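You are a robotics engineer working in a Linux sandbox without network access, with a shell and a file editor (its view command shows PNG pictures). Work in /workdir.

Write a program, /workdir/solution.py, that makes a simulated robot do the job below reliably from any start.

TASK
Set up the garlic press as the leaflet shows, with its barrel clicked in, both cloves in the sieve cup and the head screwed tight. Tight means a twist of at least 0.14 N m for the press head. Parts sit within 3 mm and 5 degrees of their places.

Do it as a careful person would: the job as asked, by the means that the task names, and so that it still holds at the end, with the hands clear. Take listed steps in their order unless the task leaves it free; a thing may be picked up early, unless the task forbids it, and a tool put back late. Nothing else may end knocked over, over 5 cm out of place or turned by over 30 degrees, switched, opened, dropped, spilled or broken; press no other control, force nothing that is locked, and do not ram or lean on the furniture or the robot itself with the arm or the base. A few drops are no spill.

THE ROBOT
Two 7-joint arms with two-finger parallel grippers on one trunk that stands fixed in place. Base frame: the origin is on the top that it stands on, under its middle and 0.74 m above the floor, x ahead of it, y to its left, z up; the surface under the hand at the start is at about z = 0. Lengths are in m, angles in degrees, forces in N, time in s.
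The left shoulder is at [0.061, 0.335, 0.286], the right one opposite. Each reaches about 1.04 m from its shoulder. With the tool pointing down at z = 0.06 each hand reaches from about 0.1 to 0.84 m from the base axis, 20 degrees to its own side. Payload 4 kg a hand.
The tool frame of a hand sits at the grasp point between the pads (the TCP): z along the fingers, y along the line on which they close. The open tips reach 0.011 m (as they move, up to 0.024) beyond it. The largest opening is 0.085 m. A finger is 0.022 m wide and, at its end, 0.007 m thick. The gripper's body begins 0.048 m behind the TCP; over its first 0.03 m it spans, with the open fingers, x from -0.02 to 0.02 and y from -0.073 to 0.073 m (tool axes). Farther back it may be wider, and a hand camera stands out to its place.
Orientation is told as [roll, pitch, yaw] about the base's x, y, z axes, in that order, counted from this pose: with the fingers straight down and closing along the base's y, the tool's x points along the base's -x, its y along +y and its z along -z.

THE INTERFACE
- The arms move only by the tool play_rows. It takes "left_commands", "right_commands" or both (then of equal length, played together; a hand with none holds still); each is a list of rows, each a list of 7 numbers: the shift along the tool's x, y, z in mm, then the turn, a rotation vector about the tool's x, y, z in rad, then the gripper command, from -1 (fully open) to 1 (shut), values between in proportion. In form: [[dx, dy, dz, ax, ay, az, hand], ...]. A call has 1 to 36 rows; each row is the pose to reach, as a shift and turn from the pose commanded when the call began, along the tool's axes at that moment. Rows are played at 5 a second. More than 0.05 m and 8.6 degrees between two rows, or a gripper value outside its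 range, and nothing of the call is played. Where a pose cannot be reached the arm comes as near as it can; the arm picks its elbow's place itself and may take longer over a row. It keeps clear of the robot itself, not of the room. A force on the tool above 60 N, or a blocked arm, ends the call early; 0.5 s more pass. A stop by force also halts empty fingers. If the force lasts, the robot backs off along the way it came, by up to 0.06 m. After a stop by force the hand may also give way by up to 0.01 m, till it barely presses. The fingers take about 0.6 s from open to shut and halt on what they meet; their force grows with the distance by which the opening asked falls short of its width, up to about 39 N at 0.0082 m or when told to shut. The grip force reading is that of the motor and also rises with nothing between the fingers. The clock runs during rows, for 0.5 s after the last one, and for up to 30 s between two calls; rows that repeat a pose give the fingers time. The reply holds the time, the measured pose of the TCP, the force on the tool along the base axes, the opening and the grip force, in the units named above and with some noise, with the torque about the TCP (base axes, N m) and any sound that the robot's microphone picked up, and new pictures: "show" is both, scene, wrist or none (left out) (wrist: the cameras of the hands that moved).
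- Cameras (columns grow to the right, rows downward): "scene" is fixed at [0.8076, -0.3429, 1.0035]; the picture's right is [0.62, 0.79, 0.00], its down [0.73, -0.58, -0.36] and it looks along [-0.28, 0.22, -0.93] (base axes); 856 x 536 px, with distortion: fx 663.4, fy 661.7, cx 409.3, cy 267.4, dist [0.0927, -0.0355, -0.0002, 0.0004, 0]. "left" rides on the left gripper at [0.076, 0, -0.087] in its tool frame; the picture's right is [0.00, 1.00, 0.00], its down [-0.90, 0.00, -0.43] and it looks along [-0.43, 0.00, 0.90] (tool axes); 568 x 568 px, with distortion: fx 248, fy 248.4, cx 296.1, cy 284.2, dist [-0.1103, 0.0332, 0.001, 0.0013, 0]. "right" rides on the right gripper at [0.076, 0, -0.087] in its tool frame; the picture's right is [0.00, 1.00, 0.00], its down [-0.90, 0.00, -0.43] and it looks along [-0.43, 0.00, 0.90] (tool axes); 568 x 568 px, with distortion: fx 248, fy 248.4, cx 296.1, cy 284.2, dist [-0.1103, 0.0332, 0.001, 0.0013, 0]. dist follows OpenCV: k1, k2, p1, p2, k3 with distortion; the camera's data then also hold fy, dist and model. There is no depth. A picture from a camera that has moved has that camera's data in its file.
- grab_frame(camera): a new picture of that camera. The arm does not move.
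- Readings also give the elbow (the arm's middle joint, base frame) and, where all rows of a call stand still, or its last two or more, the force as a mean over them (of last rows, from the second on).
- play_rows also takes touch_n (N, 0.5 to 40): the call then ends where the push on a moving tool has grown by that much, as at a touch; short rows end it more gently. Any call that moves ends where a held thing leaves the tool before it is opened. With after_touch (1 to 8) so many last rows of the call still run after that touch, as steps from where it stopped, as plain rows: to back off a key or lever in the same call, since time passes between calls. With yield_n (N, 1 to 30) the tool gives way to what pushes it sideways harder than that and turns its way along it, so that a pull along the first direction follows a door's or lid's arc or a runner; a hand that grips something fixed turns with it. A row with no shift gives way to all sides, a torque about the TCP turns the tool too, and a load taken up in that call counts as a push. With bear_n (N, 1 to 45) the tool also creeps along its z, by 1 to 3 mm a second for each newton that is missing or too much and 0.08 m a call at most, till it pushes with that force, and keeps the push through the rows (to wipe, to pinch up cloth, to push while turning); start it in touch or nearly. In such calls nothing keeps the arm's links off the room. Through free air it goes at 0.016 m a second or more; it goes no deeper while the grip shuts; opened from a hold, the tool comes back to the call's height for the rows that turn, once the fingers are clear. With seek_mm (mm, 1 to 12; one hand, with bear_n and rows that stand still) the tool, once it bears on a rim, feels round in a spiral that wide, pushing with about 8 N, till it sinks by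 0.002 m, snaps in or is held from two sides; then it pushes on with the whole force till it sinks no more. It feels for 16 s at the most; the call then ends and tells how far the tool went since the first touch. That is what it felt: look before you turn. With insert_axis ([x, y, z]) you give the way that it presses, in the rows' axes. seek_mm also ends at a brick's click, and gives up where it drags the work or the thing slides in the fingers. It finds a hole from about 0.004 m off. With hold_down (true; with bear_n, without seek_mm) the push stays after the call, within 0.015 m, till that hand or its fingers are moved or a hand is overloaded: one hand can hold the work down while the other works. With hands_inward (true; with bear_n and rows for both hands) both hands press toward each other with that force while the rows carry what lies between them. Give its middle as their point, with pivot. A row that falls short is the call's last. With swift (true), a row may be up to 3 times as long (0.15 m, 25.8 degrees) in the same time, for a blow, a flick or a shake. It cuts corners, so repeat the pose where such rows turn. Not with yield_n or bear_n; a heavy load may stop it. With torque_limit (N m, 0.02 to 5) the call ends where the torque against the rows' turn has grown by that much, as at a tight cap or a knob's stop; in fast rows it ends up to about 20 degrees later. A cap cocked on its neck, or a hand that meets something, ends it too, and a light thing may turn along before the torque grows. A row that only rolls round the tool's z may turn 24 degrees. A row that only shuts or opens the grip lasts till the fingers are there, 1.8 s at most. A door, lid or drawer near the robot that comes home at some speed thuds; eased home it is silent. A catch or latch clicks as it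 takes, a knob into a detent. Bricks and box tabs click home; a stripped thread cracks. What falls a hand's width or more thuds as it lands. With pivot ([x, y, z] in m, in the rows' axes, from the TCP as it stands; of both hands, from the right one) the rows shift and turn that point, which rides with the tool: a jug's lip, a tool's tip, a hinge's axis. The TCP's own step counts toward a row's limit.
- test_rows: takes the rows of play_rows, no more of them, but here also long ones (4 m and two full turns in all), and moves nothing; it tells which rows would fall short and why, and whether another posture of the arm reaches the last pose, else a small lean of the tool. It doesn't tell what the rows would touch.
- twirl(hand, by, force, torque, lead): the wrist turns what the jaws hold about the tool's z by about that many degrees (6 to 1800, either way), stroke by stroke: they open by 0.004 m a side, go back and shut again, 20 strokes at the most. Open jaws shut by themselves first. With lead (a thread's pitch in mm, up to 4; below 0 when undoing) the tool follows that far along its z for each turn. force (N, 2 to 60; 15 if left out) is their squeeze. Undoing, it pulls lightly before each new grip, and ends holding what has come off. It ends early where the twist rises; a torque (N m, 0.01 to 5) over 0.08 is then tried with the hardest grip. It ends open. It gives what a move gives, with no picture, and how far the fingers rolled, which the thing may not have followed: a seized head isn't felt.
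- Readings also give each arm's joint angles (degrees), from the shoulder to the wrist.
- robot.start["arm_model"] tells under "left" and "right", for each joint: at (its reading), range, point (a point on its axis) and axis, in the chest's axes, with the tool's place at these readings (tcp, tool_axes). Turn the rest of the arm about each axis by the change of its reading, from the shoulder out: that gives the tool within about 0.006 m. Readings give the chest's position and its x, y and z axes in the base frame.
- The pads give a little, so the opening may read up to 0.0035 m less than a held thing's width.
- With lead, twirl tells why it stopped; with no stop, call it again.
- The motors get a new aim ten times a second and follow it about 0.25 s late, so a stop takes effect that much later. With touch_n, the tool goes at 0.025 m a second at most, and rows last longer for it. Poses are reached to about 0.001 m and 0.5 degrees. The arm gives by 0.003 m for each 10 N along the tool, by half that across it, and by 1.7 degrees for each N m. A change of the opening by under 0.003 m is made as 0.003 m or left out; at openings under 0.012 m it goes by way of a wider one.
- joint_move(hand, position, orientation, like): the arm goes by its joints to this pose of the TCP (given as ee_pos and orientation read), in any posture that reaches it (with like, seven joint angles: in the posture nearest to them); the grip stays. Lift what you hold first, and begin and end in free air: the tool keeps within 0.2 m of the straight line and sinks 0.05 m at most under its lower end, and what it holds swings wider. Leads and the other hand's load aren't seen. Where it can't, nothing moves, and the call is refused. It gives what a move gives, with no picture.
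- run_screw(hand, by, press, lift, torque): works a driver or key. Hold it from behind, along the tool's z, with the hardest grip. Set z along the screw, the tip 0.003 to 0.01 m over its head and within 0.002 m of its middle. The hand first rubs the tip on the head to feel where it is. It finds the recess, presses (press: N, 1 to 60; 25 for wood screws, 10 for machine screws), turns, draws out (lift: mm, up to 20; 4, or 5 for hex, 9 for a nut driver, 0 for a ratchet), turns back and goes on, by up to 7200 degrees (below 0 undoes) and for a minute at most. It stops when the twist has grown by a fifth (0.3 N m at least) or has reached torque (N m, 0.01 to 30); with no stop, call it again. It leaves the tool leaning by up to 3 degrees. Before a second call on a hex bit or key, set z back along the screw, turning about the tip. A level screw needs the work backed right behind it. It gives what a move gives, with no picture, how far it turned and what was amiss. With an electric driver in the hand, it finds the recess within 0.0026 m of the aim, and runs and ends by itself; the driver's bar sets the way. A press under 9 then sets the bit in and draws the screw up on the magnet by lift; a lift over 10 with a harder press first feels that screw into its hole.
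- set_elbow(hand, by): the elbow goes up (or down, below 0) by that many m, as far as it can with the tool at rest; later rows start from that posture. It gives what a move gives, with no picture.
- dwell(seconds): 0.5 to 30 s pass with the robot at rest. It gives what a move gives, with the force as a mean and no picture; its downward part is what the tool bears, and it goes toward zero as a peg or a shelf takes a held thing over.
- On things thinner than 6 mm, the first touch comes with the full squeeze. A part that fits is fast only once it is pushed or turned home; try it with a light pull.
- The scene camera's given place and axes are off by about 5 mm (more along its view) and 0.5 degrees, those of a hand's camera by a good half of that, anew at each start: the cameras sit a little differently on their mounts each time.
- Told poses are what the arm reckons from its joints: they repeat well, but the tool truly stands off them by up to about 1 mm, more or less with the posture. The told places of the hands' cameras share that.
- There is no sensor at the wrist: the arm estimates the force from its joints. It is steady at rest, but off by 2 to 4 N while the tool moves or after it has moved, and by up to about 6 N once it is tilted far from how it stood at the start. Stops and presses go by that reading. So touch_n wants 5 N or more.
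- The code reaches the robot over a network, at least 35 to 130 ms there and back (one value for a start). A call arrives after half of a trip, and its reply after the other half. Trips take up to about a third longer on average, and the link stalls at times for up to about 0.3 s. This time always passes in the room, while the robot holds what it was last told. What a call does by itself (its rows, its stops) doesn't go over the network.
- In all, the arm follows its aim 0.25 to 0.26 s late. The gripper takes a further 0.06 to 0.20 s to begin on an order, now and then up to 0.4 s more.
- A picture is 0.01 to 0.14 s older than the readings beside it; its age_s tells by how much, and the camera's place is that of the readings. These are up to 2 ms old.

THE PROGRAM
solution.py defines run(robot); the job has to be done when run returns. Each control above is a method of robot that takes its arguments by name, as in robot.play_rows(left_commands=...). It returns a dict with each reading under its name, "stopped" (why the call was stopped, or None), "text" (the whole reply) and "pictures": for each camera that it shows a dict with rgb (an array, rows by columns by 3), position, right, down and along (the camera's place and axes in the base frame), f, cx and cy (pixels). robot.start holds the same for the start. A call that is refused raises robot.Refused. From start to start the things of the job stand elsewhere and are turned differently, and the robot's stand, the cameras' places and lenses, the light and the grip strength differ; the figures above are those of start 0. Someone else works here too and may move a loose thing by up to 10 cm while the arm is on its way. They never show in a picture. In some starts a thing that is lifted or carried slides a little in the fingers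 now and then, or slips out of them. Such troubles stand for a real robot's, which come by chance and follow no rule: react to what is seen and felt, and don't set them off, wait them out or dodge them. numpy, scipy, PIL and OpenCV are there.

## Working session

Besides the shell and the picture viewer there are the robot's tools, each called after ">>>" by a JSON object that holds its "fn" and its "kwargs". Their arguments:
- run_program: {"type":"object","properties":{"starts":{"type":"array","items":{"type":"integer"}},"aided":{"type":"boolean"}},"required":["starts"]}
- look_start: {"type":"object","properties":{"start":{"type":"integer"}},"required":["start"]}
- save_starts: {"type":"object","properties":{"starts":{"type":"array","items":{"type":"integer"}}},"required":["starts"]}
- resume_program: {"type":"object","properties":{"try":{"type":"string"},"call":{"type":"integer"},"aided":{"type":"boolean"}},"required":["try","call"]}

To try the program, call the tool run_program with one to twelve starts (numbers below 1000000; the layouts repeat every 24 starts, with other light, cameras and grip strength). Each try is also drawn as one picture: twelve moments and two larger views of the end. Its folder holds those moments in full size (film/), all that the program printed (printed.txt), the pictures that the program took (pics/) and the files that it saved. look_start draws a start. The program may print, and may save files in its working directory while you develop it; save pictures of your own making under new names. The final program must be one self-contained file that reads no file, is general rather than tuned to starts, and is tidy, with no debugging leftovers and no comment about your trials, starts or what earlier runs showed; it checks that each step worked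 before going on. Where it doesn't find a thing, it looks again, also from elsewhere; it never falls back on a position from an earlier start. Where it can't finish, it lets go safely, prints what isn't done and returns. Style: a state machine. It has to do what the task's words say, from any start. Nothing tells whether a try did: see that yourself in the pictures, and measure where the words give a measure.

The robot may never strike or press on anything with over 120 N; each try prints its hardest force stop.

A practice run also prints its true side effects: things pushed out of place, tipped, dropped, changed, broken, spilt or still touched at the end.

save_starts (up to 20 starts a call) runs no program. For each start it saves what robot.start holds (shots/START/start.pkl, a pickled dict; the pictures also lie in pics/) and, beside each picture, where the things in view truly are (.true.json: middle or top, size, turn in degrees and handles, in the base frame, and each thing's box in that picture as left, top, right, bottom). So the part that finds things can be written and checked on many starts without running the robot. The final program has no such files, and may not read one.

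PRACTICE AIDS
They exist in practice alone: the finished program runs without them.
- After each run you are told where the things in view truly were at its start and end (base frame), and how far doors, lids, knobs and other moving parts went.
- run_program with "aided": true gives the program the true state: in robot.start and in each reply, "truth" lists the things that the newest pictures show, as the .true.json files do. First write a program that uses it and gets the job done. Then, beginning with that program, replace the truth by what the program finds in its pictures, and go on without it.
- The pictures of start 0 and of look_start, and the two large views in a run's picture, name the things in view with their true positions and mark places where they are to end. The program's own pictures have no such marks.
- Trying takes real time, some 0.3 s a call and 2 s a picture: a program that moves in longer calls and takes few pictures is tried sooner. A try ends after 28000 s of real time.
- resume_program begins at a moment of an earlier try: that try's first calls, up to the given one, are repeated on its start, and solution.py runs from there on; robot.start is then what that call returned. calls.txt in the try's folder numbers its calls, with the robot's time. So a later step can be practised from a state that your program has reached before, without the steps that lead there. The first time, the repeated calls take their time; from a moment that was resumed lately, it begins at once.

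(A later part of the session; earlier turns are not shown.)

View /workdir/tmp/m0.jpg

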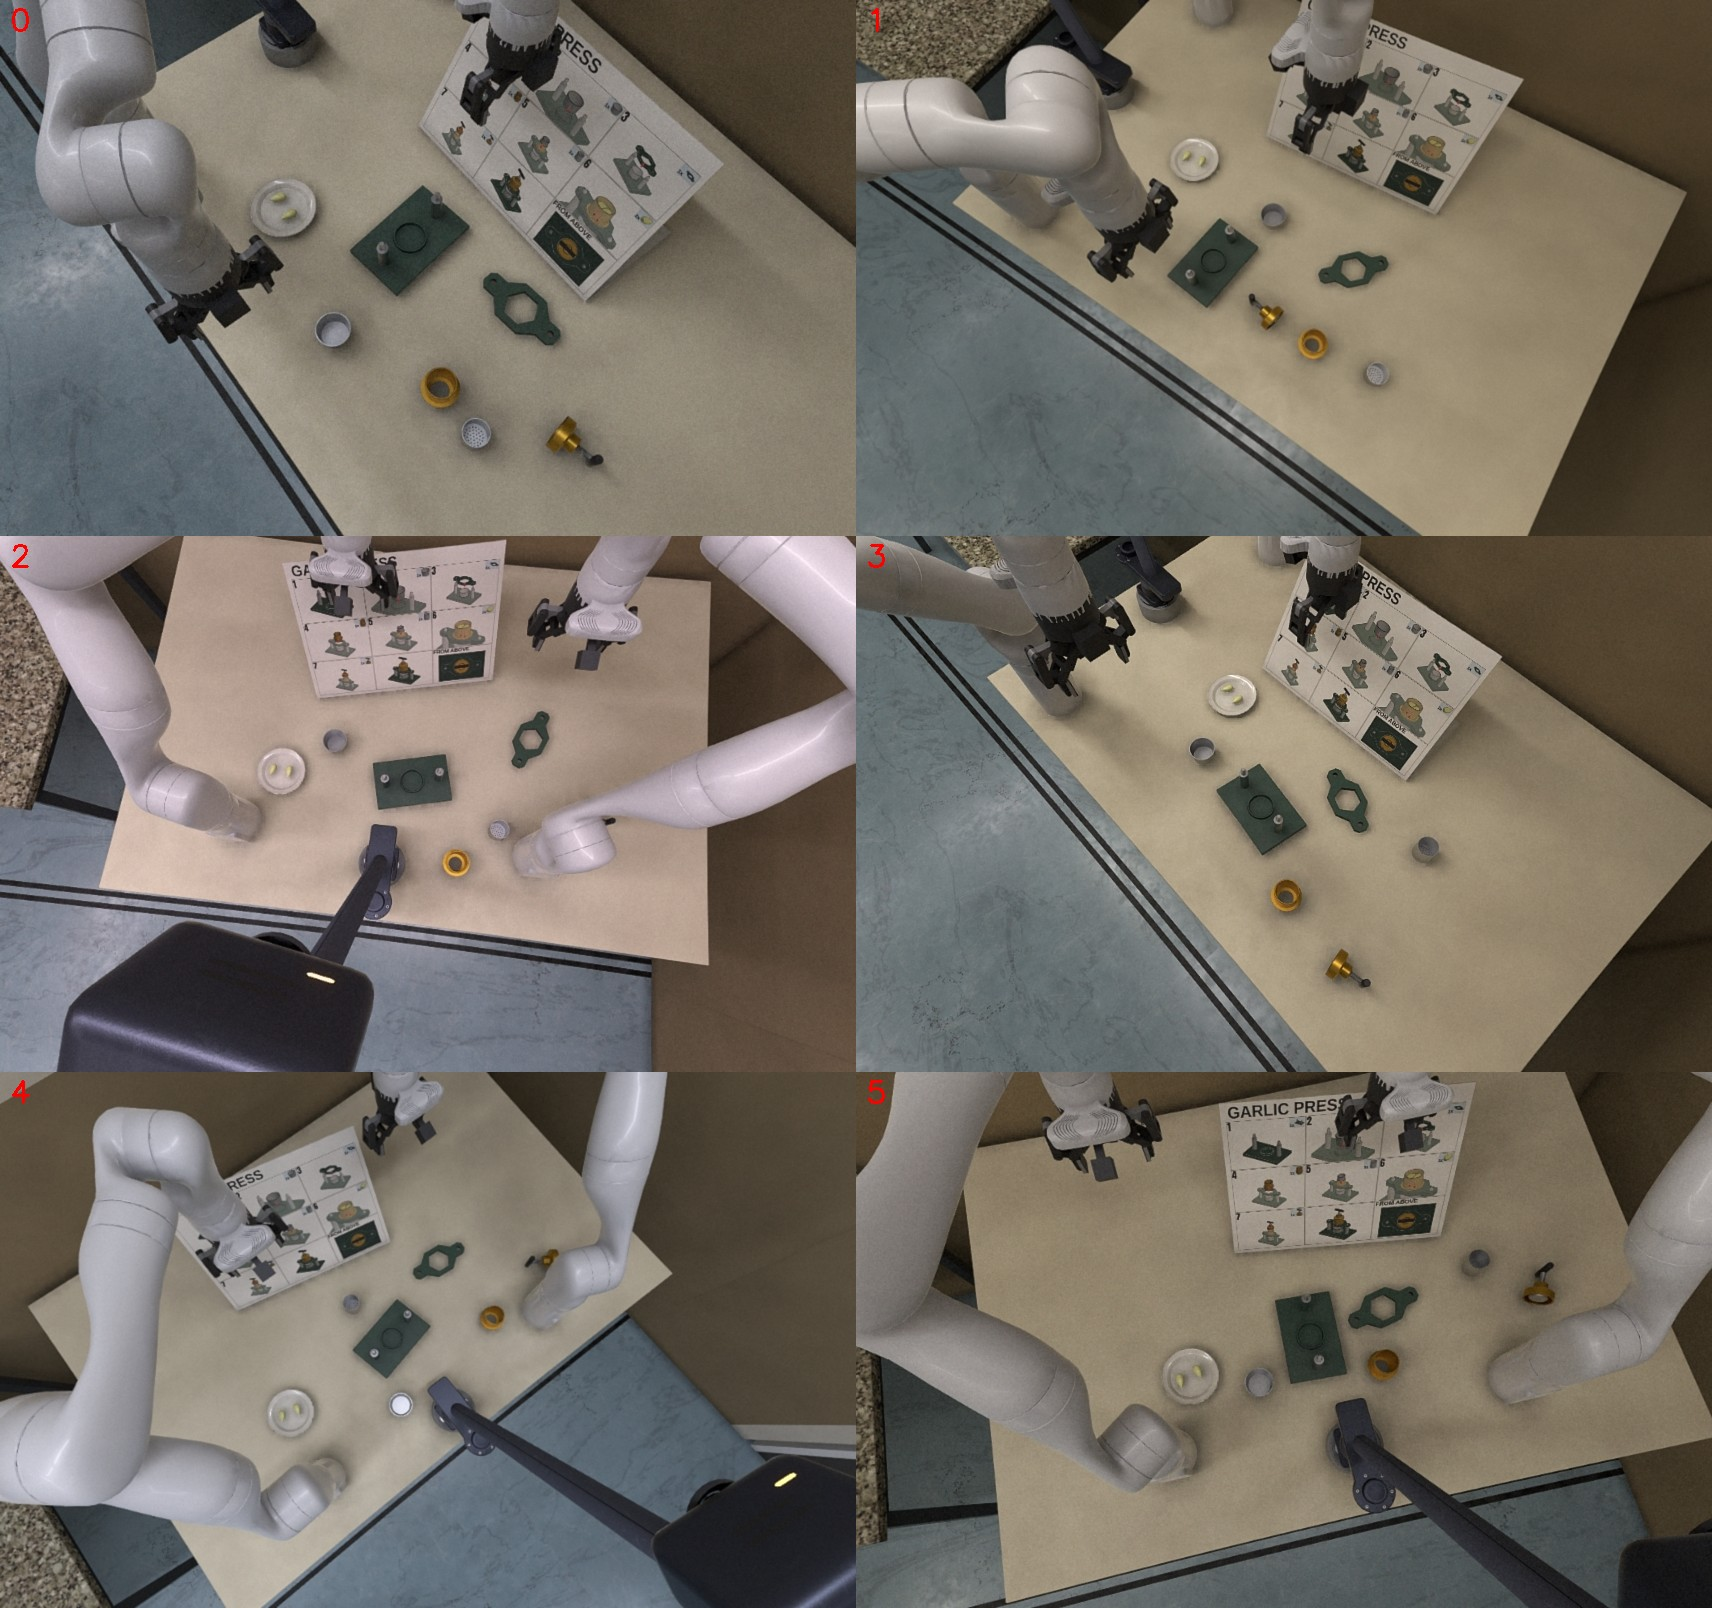

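View /workdir/tmp/m1.jpg

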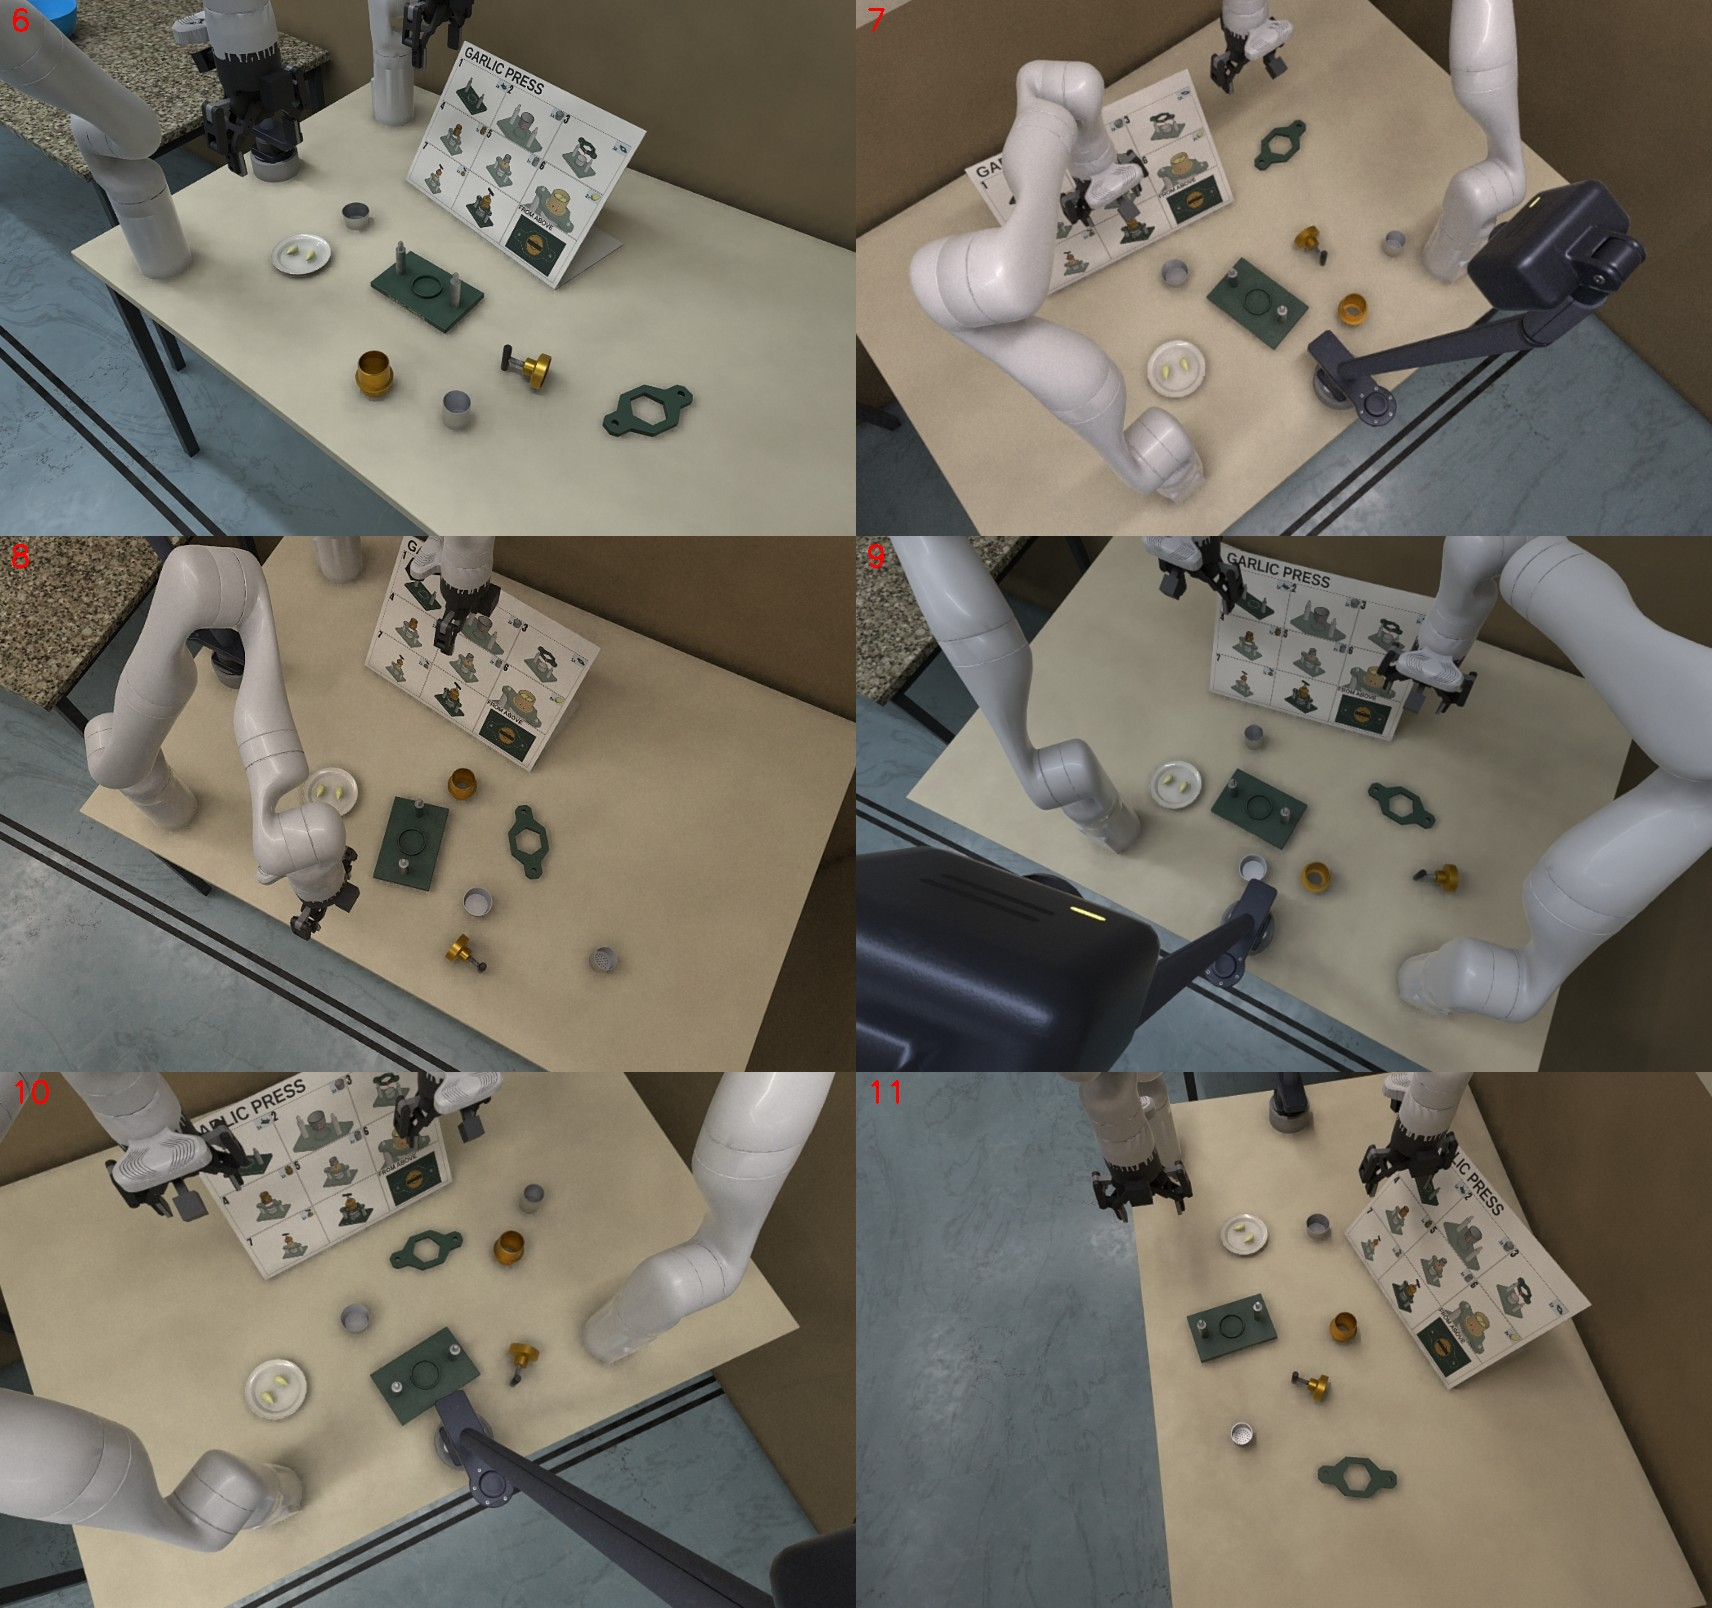

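```bash
cd /workdir; mkdir -p dev; cat > dev/base0.py <<'E'
import numpy as np, cv2, pickle, math
from scipy.spatial.transform import Rotation as Rot
R0=np.diag([-1.,1.,-1.])
def rpy2R(o): return Rot.from_euler('xyz',o,degrees=True).as_matrix()@R0
def R2rpy(R): return Rot.from_matrix(R@R0.T).as_euler('xyz',degrees=True)
def unit(v): v=np.asarray(v,float); return v/np.linalg.norm(v)
CAMP=np.array([0.076,0,-0.087]); CAMR=np.array([[0,1,0],[-0.902,0,-0.432],[-0.432,0,0.902]]).T
def look_pose(campos,target,right):
    a=unit(np.array(target)-campos); r=np.array(right,float); r=unit(r-a*(r@a)); d=np.cross(a,r)
    C=np.array([r,d,a]).T; R=C@CAMR.T
    R=Rot.from_matrix(R).as_matrix()
    return np.array(campos)-R@CAMP,R
class Arm:
    def __init__(s,robot,side):
        s.robot=robot; s.side=side; s.last=robot.start; s.g=-1; s.sync(); s.n=0
    def meas(s): return np.array(s.last[s.side+'_ee_pos']),rpy2R(s.last[s.side+'_orientation'])
    def sync(s): s.p,s.R=s.meas()
    def rows(s,p,R,g,step=0.04,ang=8,n=None,hold=0):
        d=s.R.T@(np.array(p)-s.p); rv=Rot.from_matrix(s.R.T@R).as_rotvec()
        n=n or max(1,math.ceil(np.linalg.norm(d)/step),math.ceil(np.degrees(np.linalg.norm(rv))/ang))
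        r=[list(map(float,[*(d*1000*k/n),*(rv*k/n),g])) for k in range(1,n+1)]
        return r+[r[-1]]*hold
    def play(s,rows,**kw):
        s.last=s.robot.play_rows(**{s.side+'_commands':rows},**kw)
        r=np.array(rows[-1]); s.g=rows[-1][6]
        if s.last['stopped']: s.sync()
        else: s.p,s.R=s.p+s.R@r[:3]/1000,s.R@Rot.from_rotvec(r[3:6]).as_matrix()
        return s.last
    def go(s,p=None,R=None,g=None,step=0.04,ang=8,n=None,hold=1,**kw):
        p=s.p if p is None else np.array(p); R=s.R if R is None else R; g=s.g if g is None else g
        while True:
            rows=s.rows(p,R,g,step,ang,n,hold)
            if len(rows)<=36: r=s.play(rows,**kw); break
            s.play(rows[:30])
        mp,mR=s.meas()
        print('go',np.round(p,4),np.round(R2rpy(R),1),'err',np.round((mp-p)*1000,1),round(np.degrees(Rot.from_matrix(mR.T@R).magnitude()),1),'F',r[s.side+'_force'],'M',r[s.side+'_moment'],'w',r[s.side+'_gripper_width'],r[s.side+'_gripper_force'],'q',r[s.side+'_joint angles'],r['stopped'])
        return r
    def pic(s,name=None):
        r=s.robot.grab_frame(camera=s.side); s.n+=1
        return r['pictures'][s.side]
E
cat > dev/ex1.py <<'E'
def run(robot):
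    A=Arm(robot,'right'); L=Arm(robot,'left')
    L.go(L.p+[0,0,0.12]); r=L.go([0.3,0.42,0.38])
    print(r['text'])
    print(r.keys())
    n=unit([0,-0.8,0.5])
    c=np.array([0.494,0.14,0.135])
    up=unit([0,0.5,0.8])
    A.go([0.48,-0.25,0.33])
    for dx,du,dist in [(0,0,0.3),(-0.13,0.05,0.17),(0.0,0.05,0.17),(0.13,0.05,0.17),(0.13,-0.03,0.17),(0,-0.03,0.17),(-0.13,-0.03,0.17)]:
        t=c+[dx,0,0]+up*du
        p,R=look_pose(t+n*dist+[0,0,0.03],t,[-1,0,0])
        print(p,R2rpy(R))
        A.go(p,R); A.pic()
    r=robot.grab_frame(camera='scene'); print(r['text'])
E
cat dev/base0.py dev/ex1.py > solution.py
python3 - <<'E'
exec(open('/workdir/dev/base0.py').read())
n=unit([0,-0.8,0.5]);c=np.array([0.494,0.14,0.135]);up=unit([0,0.5,0.8])
for r in [1,-1]:
  for dx,du,dist in [(0,0,0.3),(-0.13,0.05,0.17),(0.13,-0.03,0.17)]:
    t=c+[dx,0,0]+up*du
    p,R=look_pose(t+n*dist+[0,0,0.03],t,[r,0,0]); print(p,R2rpy(R),R[:,2])
E
python3 - <<'E'
import cv2
im=cv2.imread('/workdir/shots/6/pics/000_scene.png')[30:300,390:660]
cv2.imwrite('/workdir/tmp/a.png',cv2.resize(im,None,fx=4,fy=4,interpolation=cv2.INTER_CUBIC))
E
```

```text
[ 0.494      -0.0435283   0.23277318] [-2.54444375e-14  7.89818527e+01 -9.00000000e+01] [-5.55111512e-17  9.81566699e-01 -1.91119896e-01]
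[0.364      0.0880281  0.20247287] [-5.08888749e-14  7.57936585e+01 -9.00000000e+01] [ 1.11022302e-16  9.69418193e-01 -2.45414683e-01]
[0.624      0.04562819 0.13463301] [-5.08888749e-14  7.57936585e+01 -9.00000000e+01] [ 1.11022302e-16  9.69418193e-01 -2.45414683e-01]
[ 0.494      -0.00659642  0.28248465] [-6.36110936e-15 -2.77990045e+01  9.00000000e+01] [ 8.32667268e-17  4.66371270e-01 -8.84589079e-01]
[0.364      0.12766756 0.25005341] [ 1.27222187e-14 -2.46108102e+01  9.00000000e+01] [-1.38777878e-16  4.16452333e-01 -9.09157552e-01]
[0.624      0.08526765 0.18221354] [ 6.36110936e-15 -2.46108102e+01  9.00000000e+01] [-1.66533454e-16  4.16452333e-01 -9.09157552e-01]
```

View /workdir/tmp/a.png

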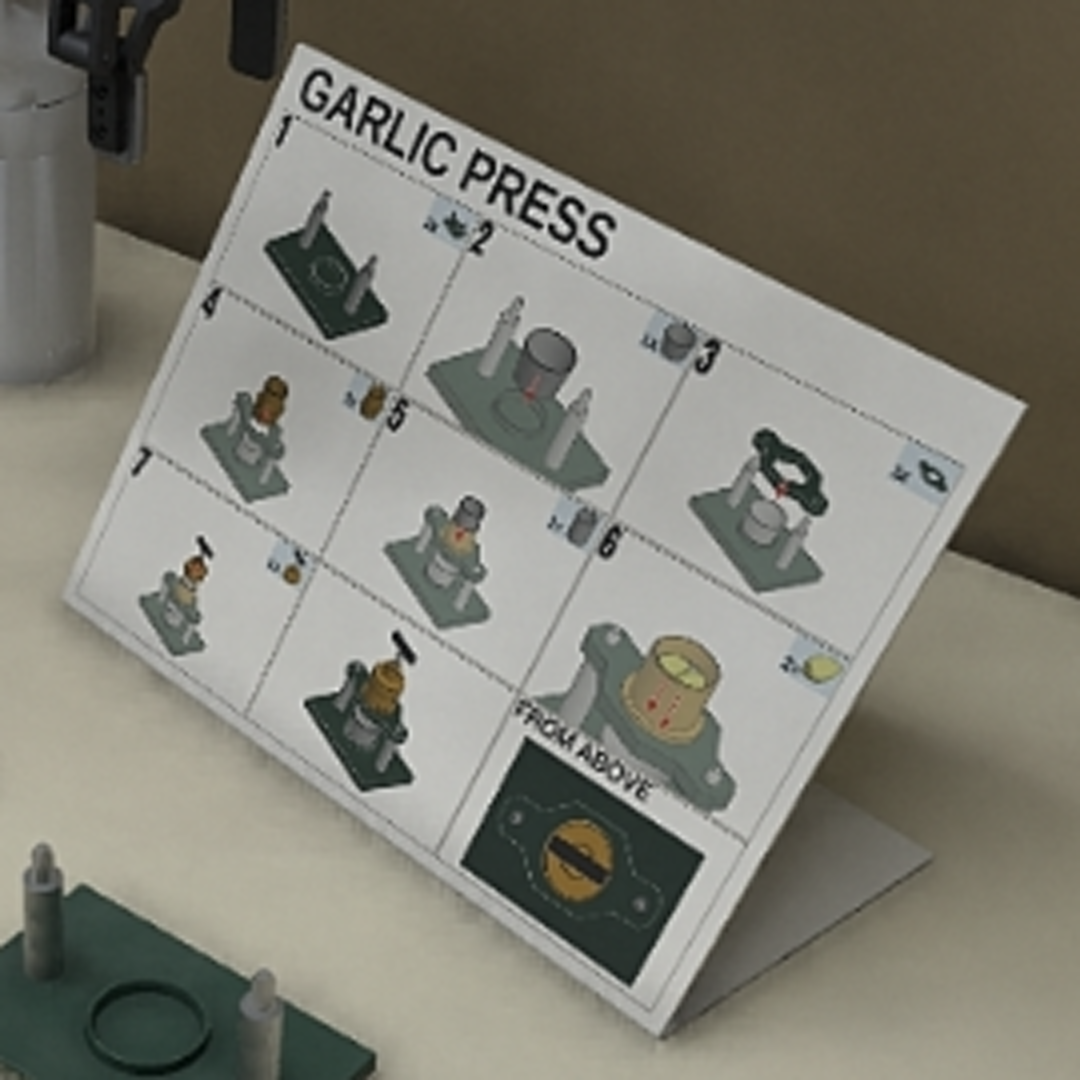

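```bash
cd /workdir; cat > dev/ex1.py <<'E'
def run(robot):
    A=Arm(robot,'right'); L=Arm(robot,'left')
    L.go(L.p+[0,0,0.12]); r=L.go([0.3,0.42,0.38])
    print(r['text'])
    print(r.keys())
    n=unit([0,-0.8,0.5])
    c=np.array([0.494,0.15,0.135])
    up=unit([0,0.5,0.8])
    A.go([0.48,-0.25,0.33])
    for dx,du,dist in [(0,0.02,0.25),(-0.13,0.07,0.15),(0.0,0.07,0.15),(0.13,0.07,0.15),(0.13,-0.02,0.15),(0,-0.02,0.15),(-0.13,-0.02,0.15)]:
        t=c+[dx,0,0]+up*du
        p,R=look_pose(t+n*dist+[0,0,0.03],t,[-1,0,0])
        A.go(p,R); A.pic()
    A.go([0.5,-0.15,0.28],rpy2R([0,0,0]))
    for name,c,h in [('stand',[0.451,-0.071],0.13),('catch',[0.504,-0.262],0.06),('yoke',[0.651,-0.006],0.05),('barrel',[0.673,-0.189],0.09),('sieve',[0.756,-0.192],0.09),('head',[0.858,-0.09],0.085),('saucer',[0.274,-0.201],0.045)]:
        A.go([A.p[0],A.p[1],0.16]); A.go([c[0]+0.05,c[1],0.16]); A.go([c[0]+0.05,c[1],h]); A.pic()
        A.go([c[0]+0.01,c[1],h]); A.pic()
    r=robot.grab_frame(camera='scene'); print(r['text'])
E
cat dev/base0.py dev/ex1.py > solution.py
```

```text
(no output)
```

>>> {"fn": "run_program", "kwargs": {"starts": [0], "aided": true}}

```text
start 0: the program ran to its end; ended at 66 s after 61 calls; force stops 0; side effects: none; picture: runs/003_start0/film.png
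truly, at the start (base frame, m): press stand middle [0.451, -0.071, 0.044], turned 97.0 degrees; steel catch cup middle [0.504, -0.262, 0.016], turned 45.0 degrees; press yoke middle [0.651, -0.006, 0.005], turned -174.0 degrees; steel sieve cup middle [0.756, -0.192, 0.022], turned -34.0 degrees; plump garlic clove middle [0.254, -0.199, 0.011], turned -12.0 degrees; plump garlic clove middle [0.291, -0.202, 0.011], turned 4.0 degrees; brass barrel middle [0.673, -0.189, 0.029], turned 108.0 degrees; press head middle [0.858, -0.09, 0.027], turned -58.0 degrees; leaflet middle [0.494, 0.175, 0.133], turned 0.0 degrees; white saucer middle [0.274, -0.201, 0.008], turned -5.0 degrees
truly, at the end (base frame, m): press stand middle [0.451, -0.071, 0.044], turned 97.0 degrees; steel catch cup middle [0.504, -0.262, 0.016], turned 45.0 degrees; press yoke middle [0.651, -0.006, 0.005], turned -174.0 degrees; steel sieve cup middle [0.756, -0.192, 0.022], turned -34.0 degrees; plump garlic clove middle [0.254, -0.199, 0.011], turned -12.0 degrees; plump garlic clove middle [0.291, -0.202, 0.011], turned 4.0 degrees; brass barrel middle [0.673, -0.189, 0.029], turned 108.0 degrees; press head middle [0.858, -0.09, 0.027], turned -58.0 degrees; white saucer middle [0.274, -0.201, 0.008], turned -5.0 degrees; leaflet middle [0.494, 0.175, 0.133], turned 0.0 degrees
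-153.2] None
go [ 0.723 -0.189  0.09 ] [ 0.  0. -0.] err [-45.2 -61.7  -0.5] 0.4 F [0.7, -0.3, 1.4] M [0.15, 0.21, -0.05] w 0.0853 0.1 q [35.6, 77.7, 91.3, 64.0, -79.6, 96.3, -150.6] None
go [ 0.683 -0.189  0.09 ] [ 0.  0. -0.] err [-45.8 -60.8  -0.2] 0.4 F [1.6, 0.1, 0.9] M [0.01, 0.37, -0.08] w 0.0853 0.1 q [40.8, 77.0, 92.6, 75.3, -78.3, 95.6, -144.4] None
go [ 0.683 -0.189  0.16 ] [ 0.  0. -0.] err [-45.6 -60.9   0.4] 0.4 F [1.1, -0.8, 0.5] M [0.17, 0.17, -0.11] w 0.0853 0.0 q [39.8, 71.3, 95.6, 70.4, -74.1, 101.0, -146.6] None
go [ 0.806 -0.192  0.16 ] [ 0.  0. -0.] err [-46.3 -61.5   0.1] 0.4 F [-0.4, -0.1, 0.9] M [-0.13, 0.01, 0.01] w 0.0853 0.1 q [16.0, 74.3, 91.0, 19.8, -85.4, 104.9, -175.2] None
go [ 0.806 -0.192  0.09 ] [ 0.  0. -0.] err [-45.1 -60.6   0.1] 0.3 F [-0.2, 0.1, 0.2] M [0.04, 0.1, 0.02] w 0.0853 0.1 q [20.1, 79.3, 89.0, 29.7, -83.7, 98.7, -169.7] None
go [ 0.766 -0.192  0.09 ] [ 0.  0. -0.] err [-45.4 -60.6  -0.4] 0.4 F [1.4, -0.1, 0.1] M [0.15, 0.19, -0.25] w 0.0853 0.0 q [28.9, 79.3, 92.4, 49.4, -83.3, 98.6, -158.4] None
go [ 0.766 -0.192  0.16 ] [ 0.  0. -0.] err [-45.3 -61.3   0.6] 0.2 F [0.7, 0.7, 0.5] M [-0.07, 0.19, -0.01] w 0.0853 0.1 q [26.4, 73.7, 93.8, 42.7, -81.4, 104.3, -161.9] None
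go [ 0.908 -0.09   0.16 ] [ 0.  0. -0.] err [-155.  -138.8   -0.8] 0.4 F [0.2, -0.6, 0.3] M [-0.18, -0.09, 0.13] w 0.0853 0.0 q [19.1, 74.1, 89.9, 22.1, -83.6, 104.7, -175.8] None
go [ 0.908 -0.09   0.085] [ 0.  0. -0.] err [-1.541e+02 -1.390e+02 -1.000e-01] 0.3 F [1.0, 0.2, -0.1] M [0.08, 0.47, -0.17] w 0.0853 0.1 q [23.2, 79.3, 87.7, 32.6, -82.2, 97.7, -170.0] None
go [ 0.868 -0.09   0.085] [ 0.  0. -0.] err [-154.4 -139.    -0.6] 0.4 F [1.4, 0.1, 0.0] M [0.0, 0.27, -0.02] w 0.0853 0.0 q [31.7, 78.7, 90.1, 51.3, -81.2, 96.8, -159.6] None
go [ 0.868 -0.09   0.16 ] [ 0.  0. -0.] err [-154.6 -138.6   -0.3] 0.4 F [0.2, -0.3, 0.9] M [0.27, 0.16, 0.04] w 0.0853 0.0 q [29.6, 73.1, 92.3, 44.8, -79.5, 103.2, -162.9] None
go [ 0.324 -0.201  0.16 ] [ 0.  0. -0.] err [ -87.  -128.3   -3. ] 0.6 F [1.8, 0.2, -0.7] M [0.2, 0.24, 0.01] w 0.0853 0.0 q [65.4, 55.0, 129.9, 144.9, -40.0, 80.4, -91.5] None
go [ 0.324 -0.201  0.045] [ 0.  0. -0.] err [ -87.  -128.6  110.6] 0.4 F [1.8, -0.4, 0.4] M [0.25, 0.28, 0.0] w 0.0853 0.0 q [65.3, 55.3, 129.6, 145.0, -40.2, 80.4, -91.5] None
go [ 0.284 -0.201  0.045] [ 0.  0. -0.] err [ -47.  -128.6  110.7] 0.4 F [1.7, -0.5, 0.4] M [0.27, 0.27, 0.0] w 0.0853 0.0 q [65.3, 55.3, 129.6, 145.0, -40.2, 80.4, -91.5] None
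taken
```

```bash
cd /workdir; ls runs/003_start0 runs/003_start0/pics; head -c 9000 runs/003_start0/printed.txt; tail -n 12 runs/003_start0/calls.txt | cut -c1-300
```

```text
runs/003_start0:
calls.txt
film
film.png
pics
printed.txt
solution.py

runs/003_start0/pics:
000_left.json
000_left.png
000_right.json
000_right.png
000_scene.json
000_scene.png
006_right.json
006_right.png
009_right.json
009_right.png
011_right.json
011_right.png
013_right.json
013_right.png
015_right.json
015_right.png
018_right.json
018_right.png
020_right.json
020_right.png
026_right.json
026_right.png
028_right.json
028_right.png
033_right.json
033_right.png
035_right.json
035_right.png
040_right.json
040_right.png
042_right.json
042_right.png
047_right.json
047_right.png
049_right.json
049_right.png
054_right.json
054_right.png
056_right.json
056_right.png
061_right.json
061_right.png
063_right.json
063_right.png
068_right.json
068_right.png
070_right.json
070_right.png
071_scene.json
071_scene.png
go [0.4497 0.0957 0.3653] [0. 0. 0.] err [-0.3  0.1  0.4] 0.1 F [-0.3, -1.2, -0.4] M [0.25, -0.02, -0.11] w 0.0853 0.0 q [12.1, 22.0, -29.7, 71.2, 10.7, 89.4, 140.0] None
go [0.3  0.42 0.38] [0. 0. 0.] err [  8.4 -16.5  -2.1] 0.8 F [-0.1, -0.3, -0.8] M [0.14, -0.19, 0.1] w 0.0853 0.0 q [55.4, -17.5, 52.0, 101.4, 14.0, 89.9, 174.6] stopped in row 10 (left hand): the arm was blocked (upper arm on something outside); the commanded pose is now the measured one
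t: 5.7
left_ee_pos: [0.3084, 0.4035, 0.3779]
left_orientation: [0.4, 0.4, 0.6]
left_force: [-0.1, -0.3, -0.8]
left_moment: [0.14, -0.19, 0.1]
left_gripper_width: 0.0853
left_gripper_force: 0.0
left_joint angles: [55.4, -17.5, 52.0, 101.4, 14.0, 89.9, 174.6]
left_elbow: [-0.0029, 0.4349, 0.6889]
right_ee_pos: [0.4801, -0.3584, 0.2642]
right_orientation: [0.0, -0.1, 0.0]
right_force: [-0.2, 0.3, -0.2]
right_moment: [0.08, -0.08, 0.15]
right_gripper_width: 0.0853
right_gripper_force: 0.2
right_joint angles: [38.0, 25.2, 61.4, 94.9, -22.9, 73.6, -152.3]
right_elbow: [0.2101, -0.2241, 0.664]
left joints allow a turn about the tool's z of: [50.0, -360.0]
the left upper arm leant on something, up to 41 N
chest position: [-0.0, 0.0, 0.286]
chest axes: [[1.0, 0.0, 0.0], [0.0, 1.0, 0.0002], [0.0, -0.0002, 1.0]]
hardest press of base, trunk or arm so far: 38 N
stops so far: 1
stopped in row 10 (left hand): the arm was blocked (upper arm on something outside); the commanded pose is now the measured one
dict_keys(['stopped', 'text', 't', 'left_ee_pos', 'left_orientation', 'left_force', 'left_moment', 'left_gripper_width', 'left_gripper_force', 'left_joint angles', 'left_elbow', 'right_ee_pos', 'right_orientation', 'right_force', 'right_moment', 'right_gripper_width', 'right_gripper_force', 'right_joint angles', 'right_elbow', "left joints allow a turn about the tool's z of", 'the left upper arm leant on something, up to 41 N', 'chest position', 'chest axes', 'hardest press of base, trunk or arm so far', 'stops so far', 'stopped in row 10 (left hand)', 'truth', 'pictures'])
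go [ 0.48 -0.25  0.33] [ 0.  -0.1  0. ] err [-0.5  0.1  0.3] 0.1 F [1.6, -0.2, -0.5] M [0.12, 0.28, -0.04] w 0.0853 0.2 q [52.6, 22.9, 62.6, 84.7, -20.2, 84.6, -170.0] None
go [0.494  0.0558 0.2713] [  0.  -26.9  90. ] err [-0.3  0.5 -0. ] 0.2 F [0.9, 0.4, 1.0] M [0.0, 0.15, -0.15] w 0.0853 0.0 q [47.1, 30.4, 29.0, 81.7, -43.3, 66.3, -96.3] None
go [0.364  0.1644 0.2547] [  0.  -23.7  90. ] err [-0.6  0.2 -0. ] 0.0 F [0.8, -1.1, 0.7] M [0.12, 0.33, -0.08] w 0.0853 0.0 q [69.1, 28.1, 28.7, 87.1, -36.7, 55.5, -117.3] None
go [0.494  0.1644 0.2547] [  0.  -23.7  90. ] err [ 0.2 -0.  -0.3] 0.1 F [-0.2, -1.0, 0.9] M [-0.06, 0.02, -0.05] w 0.0853 0.1 q [54.4, 40.6, 28.8, 65.4, -41.2, 68.4, -111.3] None
go [0.624  0.1644 0.2547] [  0.  -23.7  90. ] err [ 0.1 -0.  -0.7] 0.1 F [0.8, -1.3, -0.1] M [0.25, 0.25, -0.03] w 0.0853 0.0 q [38.1, 60.0, 26.6, 23.6, -44.0, 87.3, -118.7] None
go [0.624  0.1167 0.1784] [  0.  -23.7  90. ] err [-0.8  0.1  0. ] 0.2 F [1.1, -0.5, 0.5] M [-0.01, 0.11, 0.08] w 0.0853 0.0 q [39.2, 55.5, 26.7, 48.9, -45.6, 72.8, -103.4] None
go [0.494  0.1167 0.1784] [  0.  -23.7  90. ] err [-1.2  0.1  0. ] 0.0 F [1.3, -0.6, 0.1] M [0.11, 0.23, 0.14] w 0.0853 0.1 q [51.0, 40.2, 25.5, 80.6, -44.6, 56.6, -99.2] None
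go [0.364  0.1167 0.1784] [  0.  -23.7  90. ] err [-1.1  0.5 -0.3] 0.0 F [2.3, -0.5, 0.3] M [0.17, 0.47, 0.08] w 0.0853 0.1 q [64.5, 29.1, 25.9, 101.4, -44.9, 43.8, -102.2] None
go [ 0.5  -0.15  0.28] [0. 0. 0.] err [-0.1  0.  -0.1] 0.2 F [0.4, -0.4, 0.8] M [0.24, 0.04, -0.01] w 0.0853 0.0 q [60.6, 35.1, 67.6, 82.3, -32.3, 83.8, -173.3] None
go [ 0.5  -0.15  0.16] [ 0.  0. -0.] err [ 0.2 -0.5 -0.3] 0.2 F [0.8, -0.3, 1.5] M [0.17, 0.21, 0.02] w 0.0853 0.1 q [60.1, 44.3, 65.7, 95.0, -42.8, 69.6, -164.2] None
go [ 0.501 -0.071  0.16 ] [ 0.  0. -0.] err [-0.3  0.8 -0.5] 0.3 F [-0.7, -0.7, 0.7] M [0.07, 0.06, 0.05] w 0.0853 0.1 q [65.0, 47.9, 64.4, 87.3, -44.2, 73.2, -174.5] None
go [ 0.501 -0.071  0.13 ] [ 0.  0. -0.] err [-0.5  0.4 -0.2] 0.2 F [0.2, 0.2, 1.4] M [-0.03, 0.18, -0.06] w 0.0853 0.1 q [64.3, 49.9, 62.6, 89.5, -46.3, 69.7, -172.9] None
go [ 0.461 -0.071  0.13 ] [ 0.  0. -0.] err [-0.3  0.4 -0.1] 0.3 F [0.0, 0.5, 0.0] M [-0.04, 0.06, 0.0] w 0.0853 0.0 q [70.8, 48.2, 66.5, 96.9, -47.6, 67.9, -171.3] None
go [ 0.461 -0.071  0.16 ] [ 0.  0. -0.] err [-0.6  0.4 -0.1] 0.3 F [1.3, 0.0, -0.2] M [0.18, 0.15, 0.13] w 0.0853 0.1 q [72.2, 46.9, 70.2, 94.8, -46.1, 72.4, -172.2] None
go [ 0.554 -0.262  0.16 ] [ 0.  0. -0.] err [ 0.   0.3 -0.7] 0.2 F [0.0, 0.6, -0.3] M [0.1, 0.05, -0.11] w 0.0853 0.0 q [44.1, 47.6, 66.8, 90.1, -45.2, 73.1, -150.0] None
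go [ 0.554 -0.262  0.06 ] [ 0.  0. -0.] err [ 0.2 -0.3 -0.2] 0.2 F [0.7, 1.1, 1.6] M [-0.18, 0.28, -0.04] w 0.0853 0.0 q [41.3, 55.2, 59.7, 95.8, -53.4, 62.0, -144.4] None
go [ 0.514 -0.262  0.06 ] [ 0.  0. -0.] err [-0.3  0.4  0.4] 0.2 F [1.2, -0.1, 0.4] M [0.13, 0.41, 0.01] w 0.0853 0.1 q [44.9, 52.3, 61.0, 104.3, -54.3, 58.4, -140.9] None
go [ 0.514 -0.262  0.16 ] [ 0.  0. -0.] err [ 0.   0.2 -0.3] 0.2 F [0.8, -0.7, -0.4] M [0.1, 0.11, -0.26] w 0.0853 0.0 q [48.7, 43.7, 68.4, 98.4, -43.5, 69.1, -148.4] None
go [ 0.701 -0.006  0.16 ] [ 0.  0. -0.] err [-46.3 -61.6  -0.6] 0.4 F [0.1, -1.4, 0.6] M [0.21, 0.21, -0.02] w 0.0853 0.1 q [46.3, 75.8, 100.4, 49.3, -85.8, 106.8, -174.8] None
go [ 0.701 -0.006  0.05 ] [ 0.  0. -0.] err [-46.1 -61.4  -0.4] 0.4 F [0.3, -0.2, -0.2] M [0.12, 0.19, -0.02] w 0.0853 0.1 q [49.0, 83.3, 93.8, 57.1, -86.6, 96.6, -171.1] None
go [ 0.661 -0.006  0.05 ] [ 0.  0. -0.] err [-46.2 -60.9  -0.4] 0.4 F [1.4, 0.7, 0.7] M [-0.04, 0.43, -0.03] w 0.0853 0.0 q [55.2, 83.3, 94.7, 68.5, -85.6, 96.5, -165.8] None
go [ 0.661 -0.006  0.16 ] [ 0.  0. -0.] err [-45.7 -62.    0.6] 0.4 F [1.4, -0.9, 0.0] M [0.18, 0.31, 0.1] w 0.0853 0.0 q [53.4, 72.4, 95.3, 61.6, -76.8, 102.5, -169.2] None
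go [ 0.723 -0.189  0.16 ] [ 0.  0. -0.] err [-45.2 -61.5   0.1] 0.4 F [0.7, 1.0, -0.3] M [-0.01, 0.35, -0.03] w 0.0853 0.2 q [34.1, 71.8, 93.0, 58.7, -76.0, 101.7, -153.2] None
go [ 0.723 -0.189  0.09 ] [ 0.  0. -0.] err [-45.2 -61.7  -0.5] 0.4 F [0.7, -0.3, 1.4] M [0.15, 0.21, -0.05] w 0.0853 0.1 q [35.6, 77.7, 91.3, 64.0, -79.6, 96.3, -150.6] None
go [ 0.683 -0.189  0.09 ] [ 0.  0. -0.] err [-45.8 -60.8  -0.2] 0.4 F [1.6, 0.1, 0.9] M [0.01, 0.37, -0.08] w 0.0853 0.1 q [40.8, 77.0, 92.6, 75.3, -78.3, 95.6, -144.4] None
go [ 0.683 -0.189  0.16 ] [ 0.  0. -0.] err [-45.6 -60.9   0.4] 0.4 F [1.1, -0.8, 0.5] M [0.17, 0.17, -0.11] w 0.0853 0.0 q [39.8, 71.3, 95.6, 70.4, -74.1, 101.0, -146.6] None
go [ 0.806 -0.192  0.16 ] [ 0.  0. -0.] err [-46.3 -61.5   0.1] 0.4 F [-0.4, -0.1, 0.9] M [-0.13, 0.01, 0.01] w 0.0853 0.1 q [16.0, 74.3, 91.0, 19.8, -85.4, 104.9, -175.2] None
go [ 0.806 -0.192  0.09 ] [ 0.  0. -0.] err [-45.1 -60.6   0.1] 0.3 F [-0.2, 0.1, 0.2] M [0.04, 0.1, 0.02] w 0.0853 0.1 q [20.1, 79.3, 89.0, 29.7, -83.7, 98.7, -169.7] None
go [ 0.766 -0.192  0.09 ] [ 0.  0. -0.] err [-45.4 -60.6  -0.4] 0.4 F [1.4, -0.1, 0.1] M [0.15, 0.19, -0.25] w 0.0853 0.0 q [28.9, 79.3, 92.4, 49.4, -83.3, 98.6, -158.4] None
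go [ 0.766 -0.192  0.16 ] [ 0.  0. -0.] err [-45.3 -61.3   0.6] 0.2 F [0.7, 0.7, 0.5] M [-0.07, 0.19, -0.01] w 0.0853 0.1 q [26.4, 73.7, 93.8, 42.7, -81.4, 104.3, -161.9] None
go [ 0.908 -0.09   0.16 ] [ 0.  0. -0.] err [-155.  -138.8   -0.8] 0.4 F [0.2, -0.6, 0.3] M [-0.18, -0.09, 0.13] w 0.0853 0.0 q [19.1, 74.1, 89.9, 22.1, -83.6, 104.7, -175.8] None
go [ 0.908 -0.09   0.085] [ 0.  0. -0.] err [-1.541e+02 -1.390e+02 -1.000e-01] 0.3 F [1.0, 0.2, -0.1] M [0.08, 0.47, -0.17] w 0.0853 0.1 q [23.2, 79.3, 87.7, 32.6, -82.2, 97.7, -170.0] None
go [ 0.868 -0.09   0.085] [ 0.  0. -0.] err [-154.4 -139.    -0.6] 0.4 F [1.4, 0.1, 0.0] M [0.0, 0.27, -0.02] w 0.0853 0.0 q [31.7, 78.7, 90.1, 51.3, -81.2, 96.8, -159.6] None
go [ 0.868 -0.09   0.16 ] [ 0.  0. -0.] err [-154.6 -138.6   -0.3] 0.4 F [0.2, -0.3, 0.9] M [0.27, 0.16, 0.04] w 0.0853 0.0 q [29.6, 73.1, 92.3, 44.8, -79.5, 103.2, -162.9] None
go [ 0.324 -0.201  0.16 ] [ 0.  0. -0.] err [ -87.  -128.3   -3. ] 0.6 F [1.8, 0.2, -0.7] M [0.2, 0.24, 0.01] w 0.0853 0.0 q [65.4, 55.0, 129.9, 144.9, -40.0, 80.4, -91.5] None
go [ 0.324 -0.201  0.045] [ 0.  0. -0.] err [ -87.  -128.6  110.6] 0.4 F [1.8, -0.4, 0.4] M [0.25, 0.28, 0.0] w 0.0853 0.0 q [65.3, 55.3, 129.6, 145.0, -40.2, 80.4, -91.5] None
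go [ 0.284 -0.201  0.045] [ 0.  0. -0.] err [ -47.  -128.6  110.7] 0.4 F [1.7, -0.5, 0.4] M [0.27, 0.27, 0.0] w 0.0853 0.0 q [65.3, 55.3, 129.6, 145.0, -40.2, 80.4, -91.5] None
taken
50 56.6 s play_rows
51 57.8 s play_rows
52 57.9 s grab_frame
53 59.2 s play_rows
54 59.3 s grab_frame
55 60.5 s play_rows
56 63.7 s play_rows
57 64.5 s play_rows
58 64.6 s grab_frame
59 65.4 s play_rows
60 65.5 s grab_frame
61 65.6 s grab_frame
```

```bash
cd /workdir; cat > dev/mont.py <<'E'
import sys,cv2,numpy as np
# usage: mont.py out cols scale rot files...
out,cols,scale,rot=sys.argv[1],int(sys.argv[2]),float(sys.argv[3]),int(sys.argv[4])
ims=[]
for f in sys.argv[5:]:
    crop=None
    if '@' in f: f,c=f.split('@'); crop=list(map(int,c.split(',')))
    im=cv2.imread(f)
    if crop: im=im[crop[1]:crop[3],crop[0]:crop[2]]
    if rot: im=im[::-1,::-1]
    im=cv2.resize(np.ascontiguousarray(im),None,fx=scale,fy=scale,interpolation=cv2.INTER_CUBIC if scale>1 else cv2.INTER_AREA)
    cv2.putText(im,f.split('/')[-1][:-4],(5,18),0,0.55,(0,0,255),1)
    ims.append(im)
h=max(i.shape[0] for i in ims); w=max(i.shape[1] for i in ims)
rows=(len(ims)+cols-1)//cols
M=np.zeros((rows*h,cols*w,3),np.uint8)
for k,i in enumerate(ims): M[k//cols*h:k//cols*h+i.shape[0],k%cols*w:k%cols*w+i.shape[1]]=i
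cv2.imwrite(out,M)
E
cd runs/003_start0/pics; python3 ../../../dev/mont.py /workdir/tmp/a.jpg 3 1.3 1 009_right.png@70,0,500,400 011_right.png@70,0,500,400 013_right.png@70,0,500,400 020_right.png@70,0,500,400 018_right.png@70,0,500,400 015_right.png@70,0,500,400
python3 ../../../dev/mont.py /workdir/tmp/b.jpg 3 1 0 026_right.png 035_right.png 040_right.png 047_right.png 054_right.png 061_right.png
```

```text
(no output)
```

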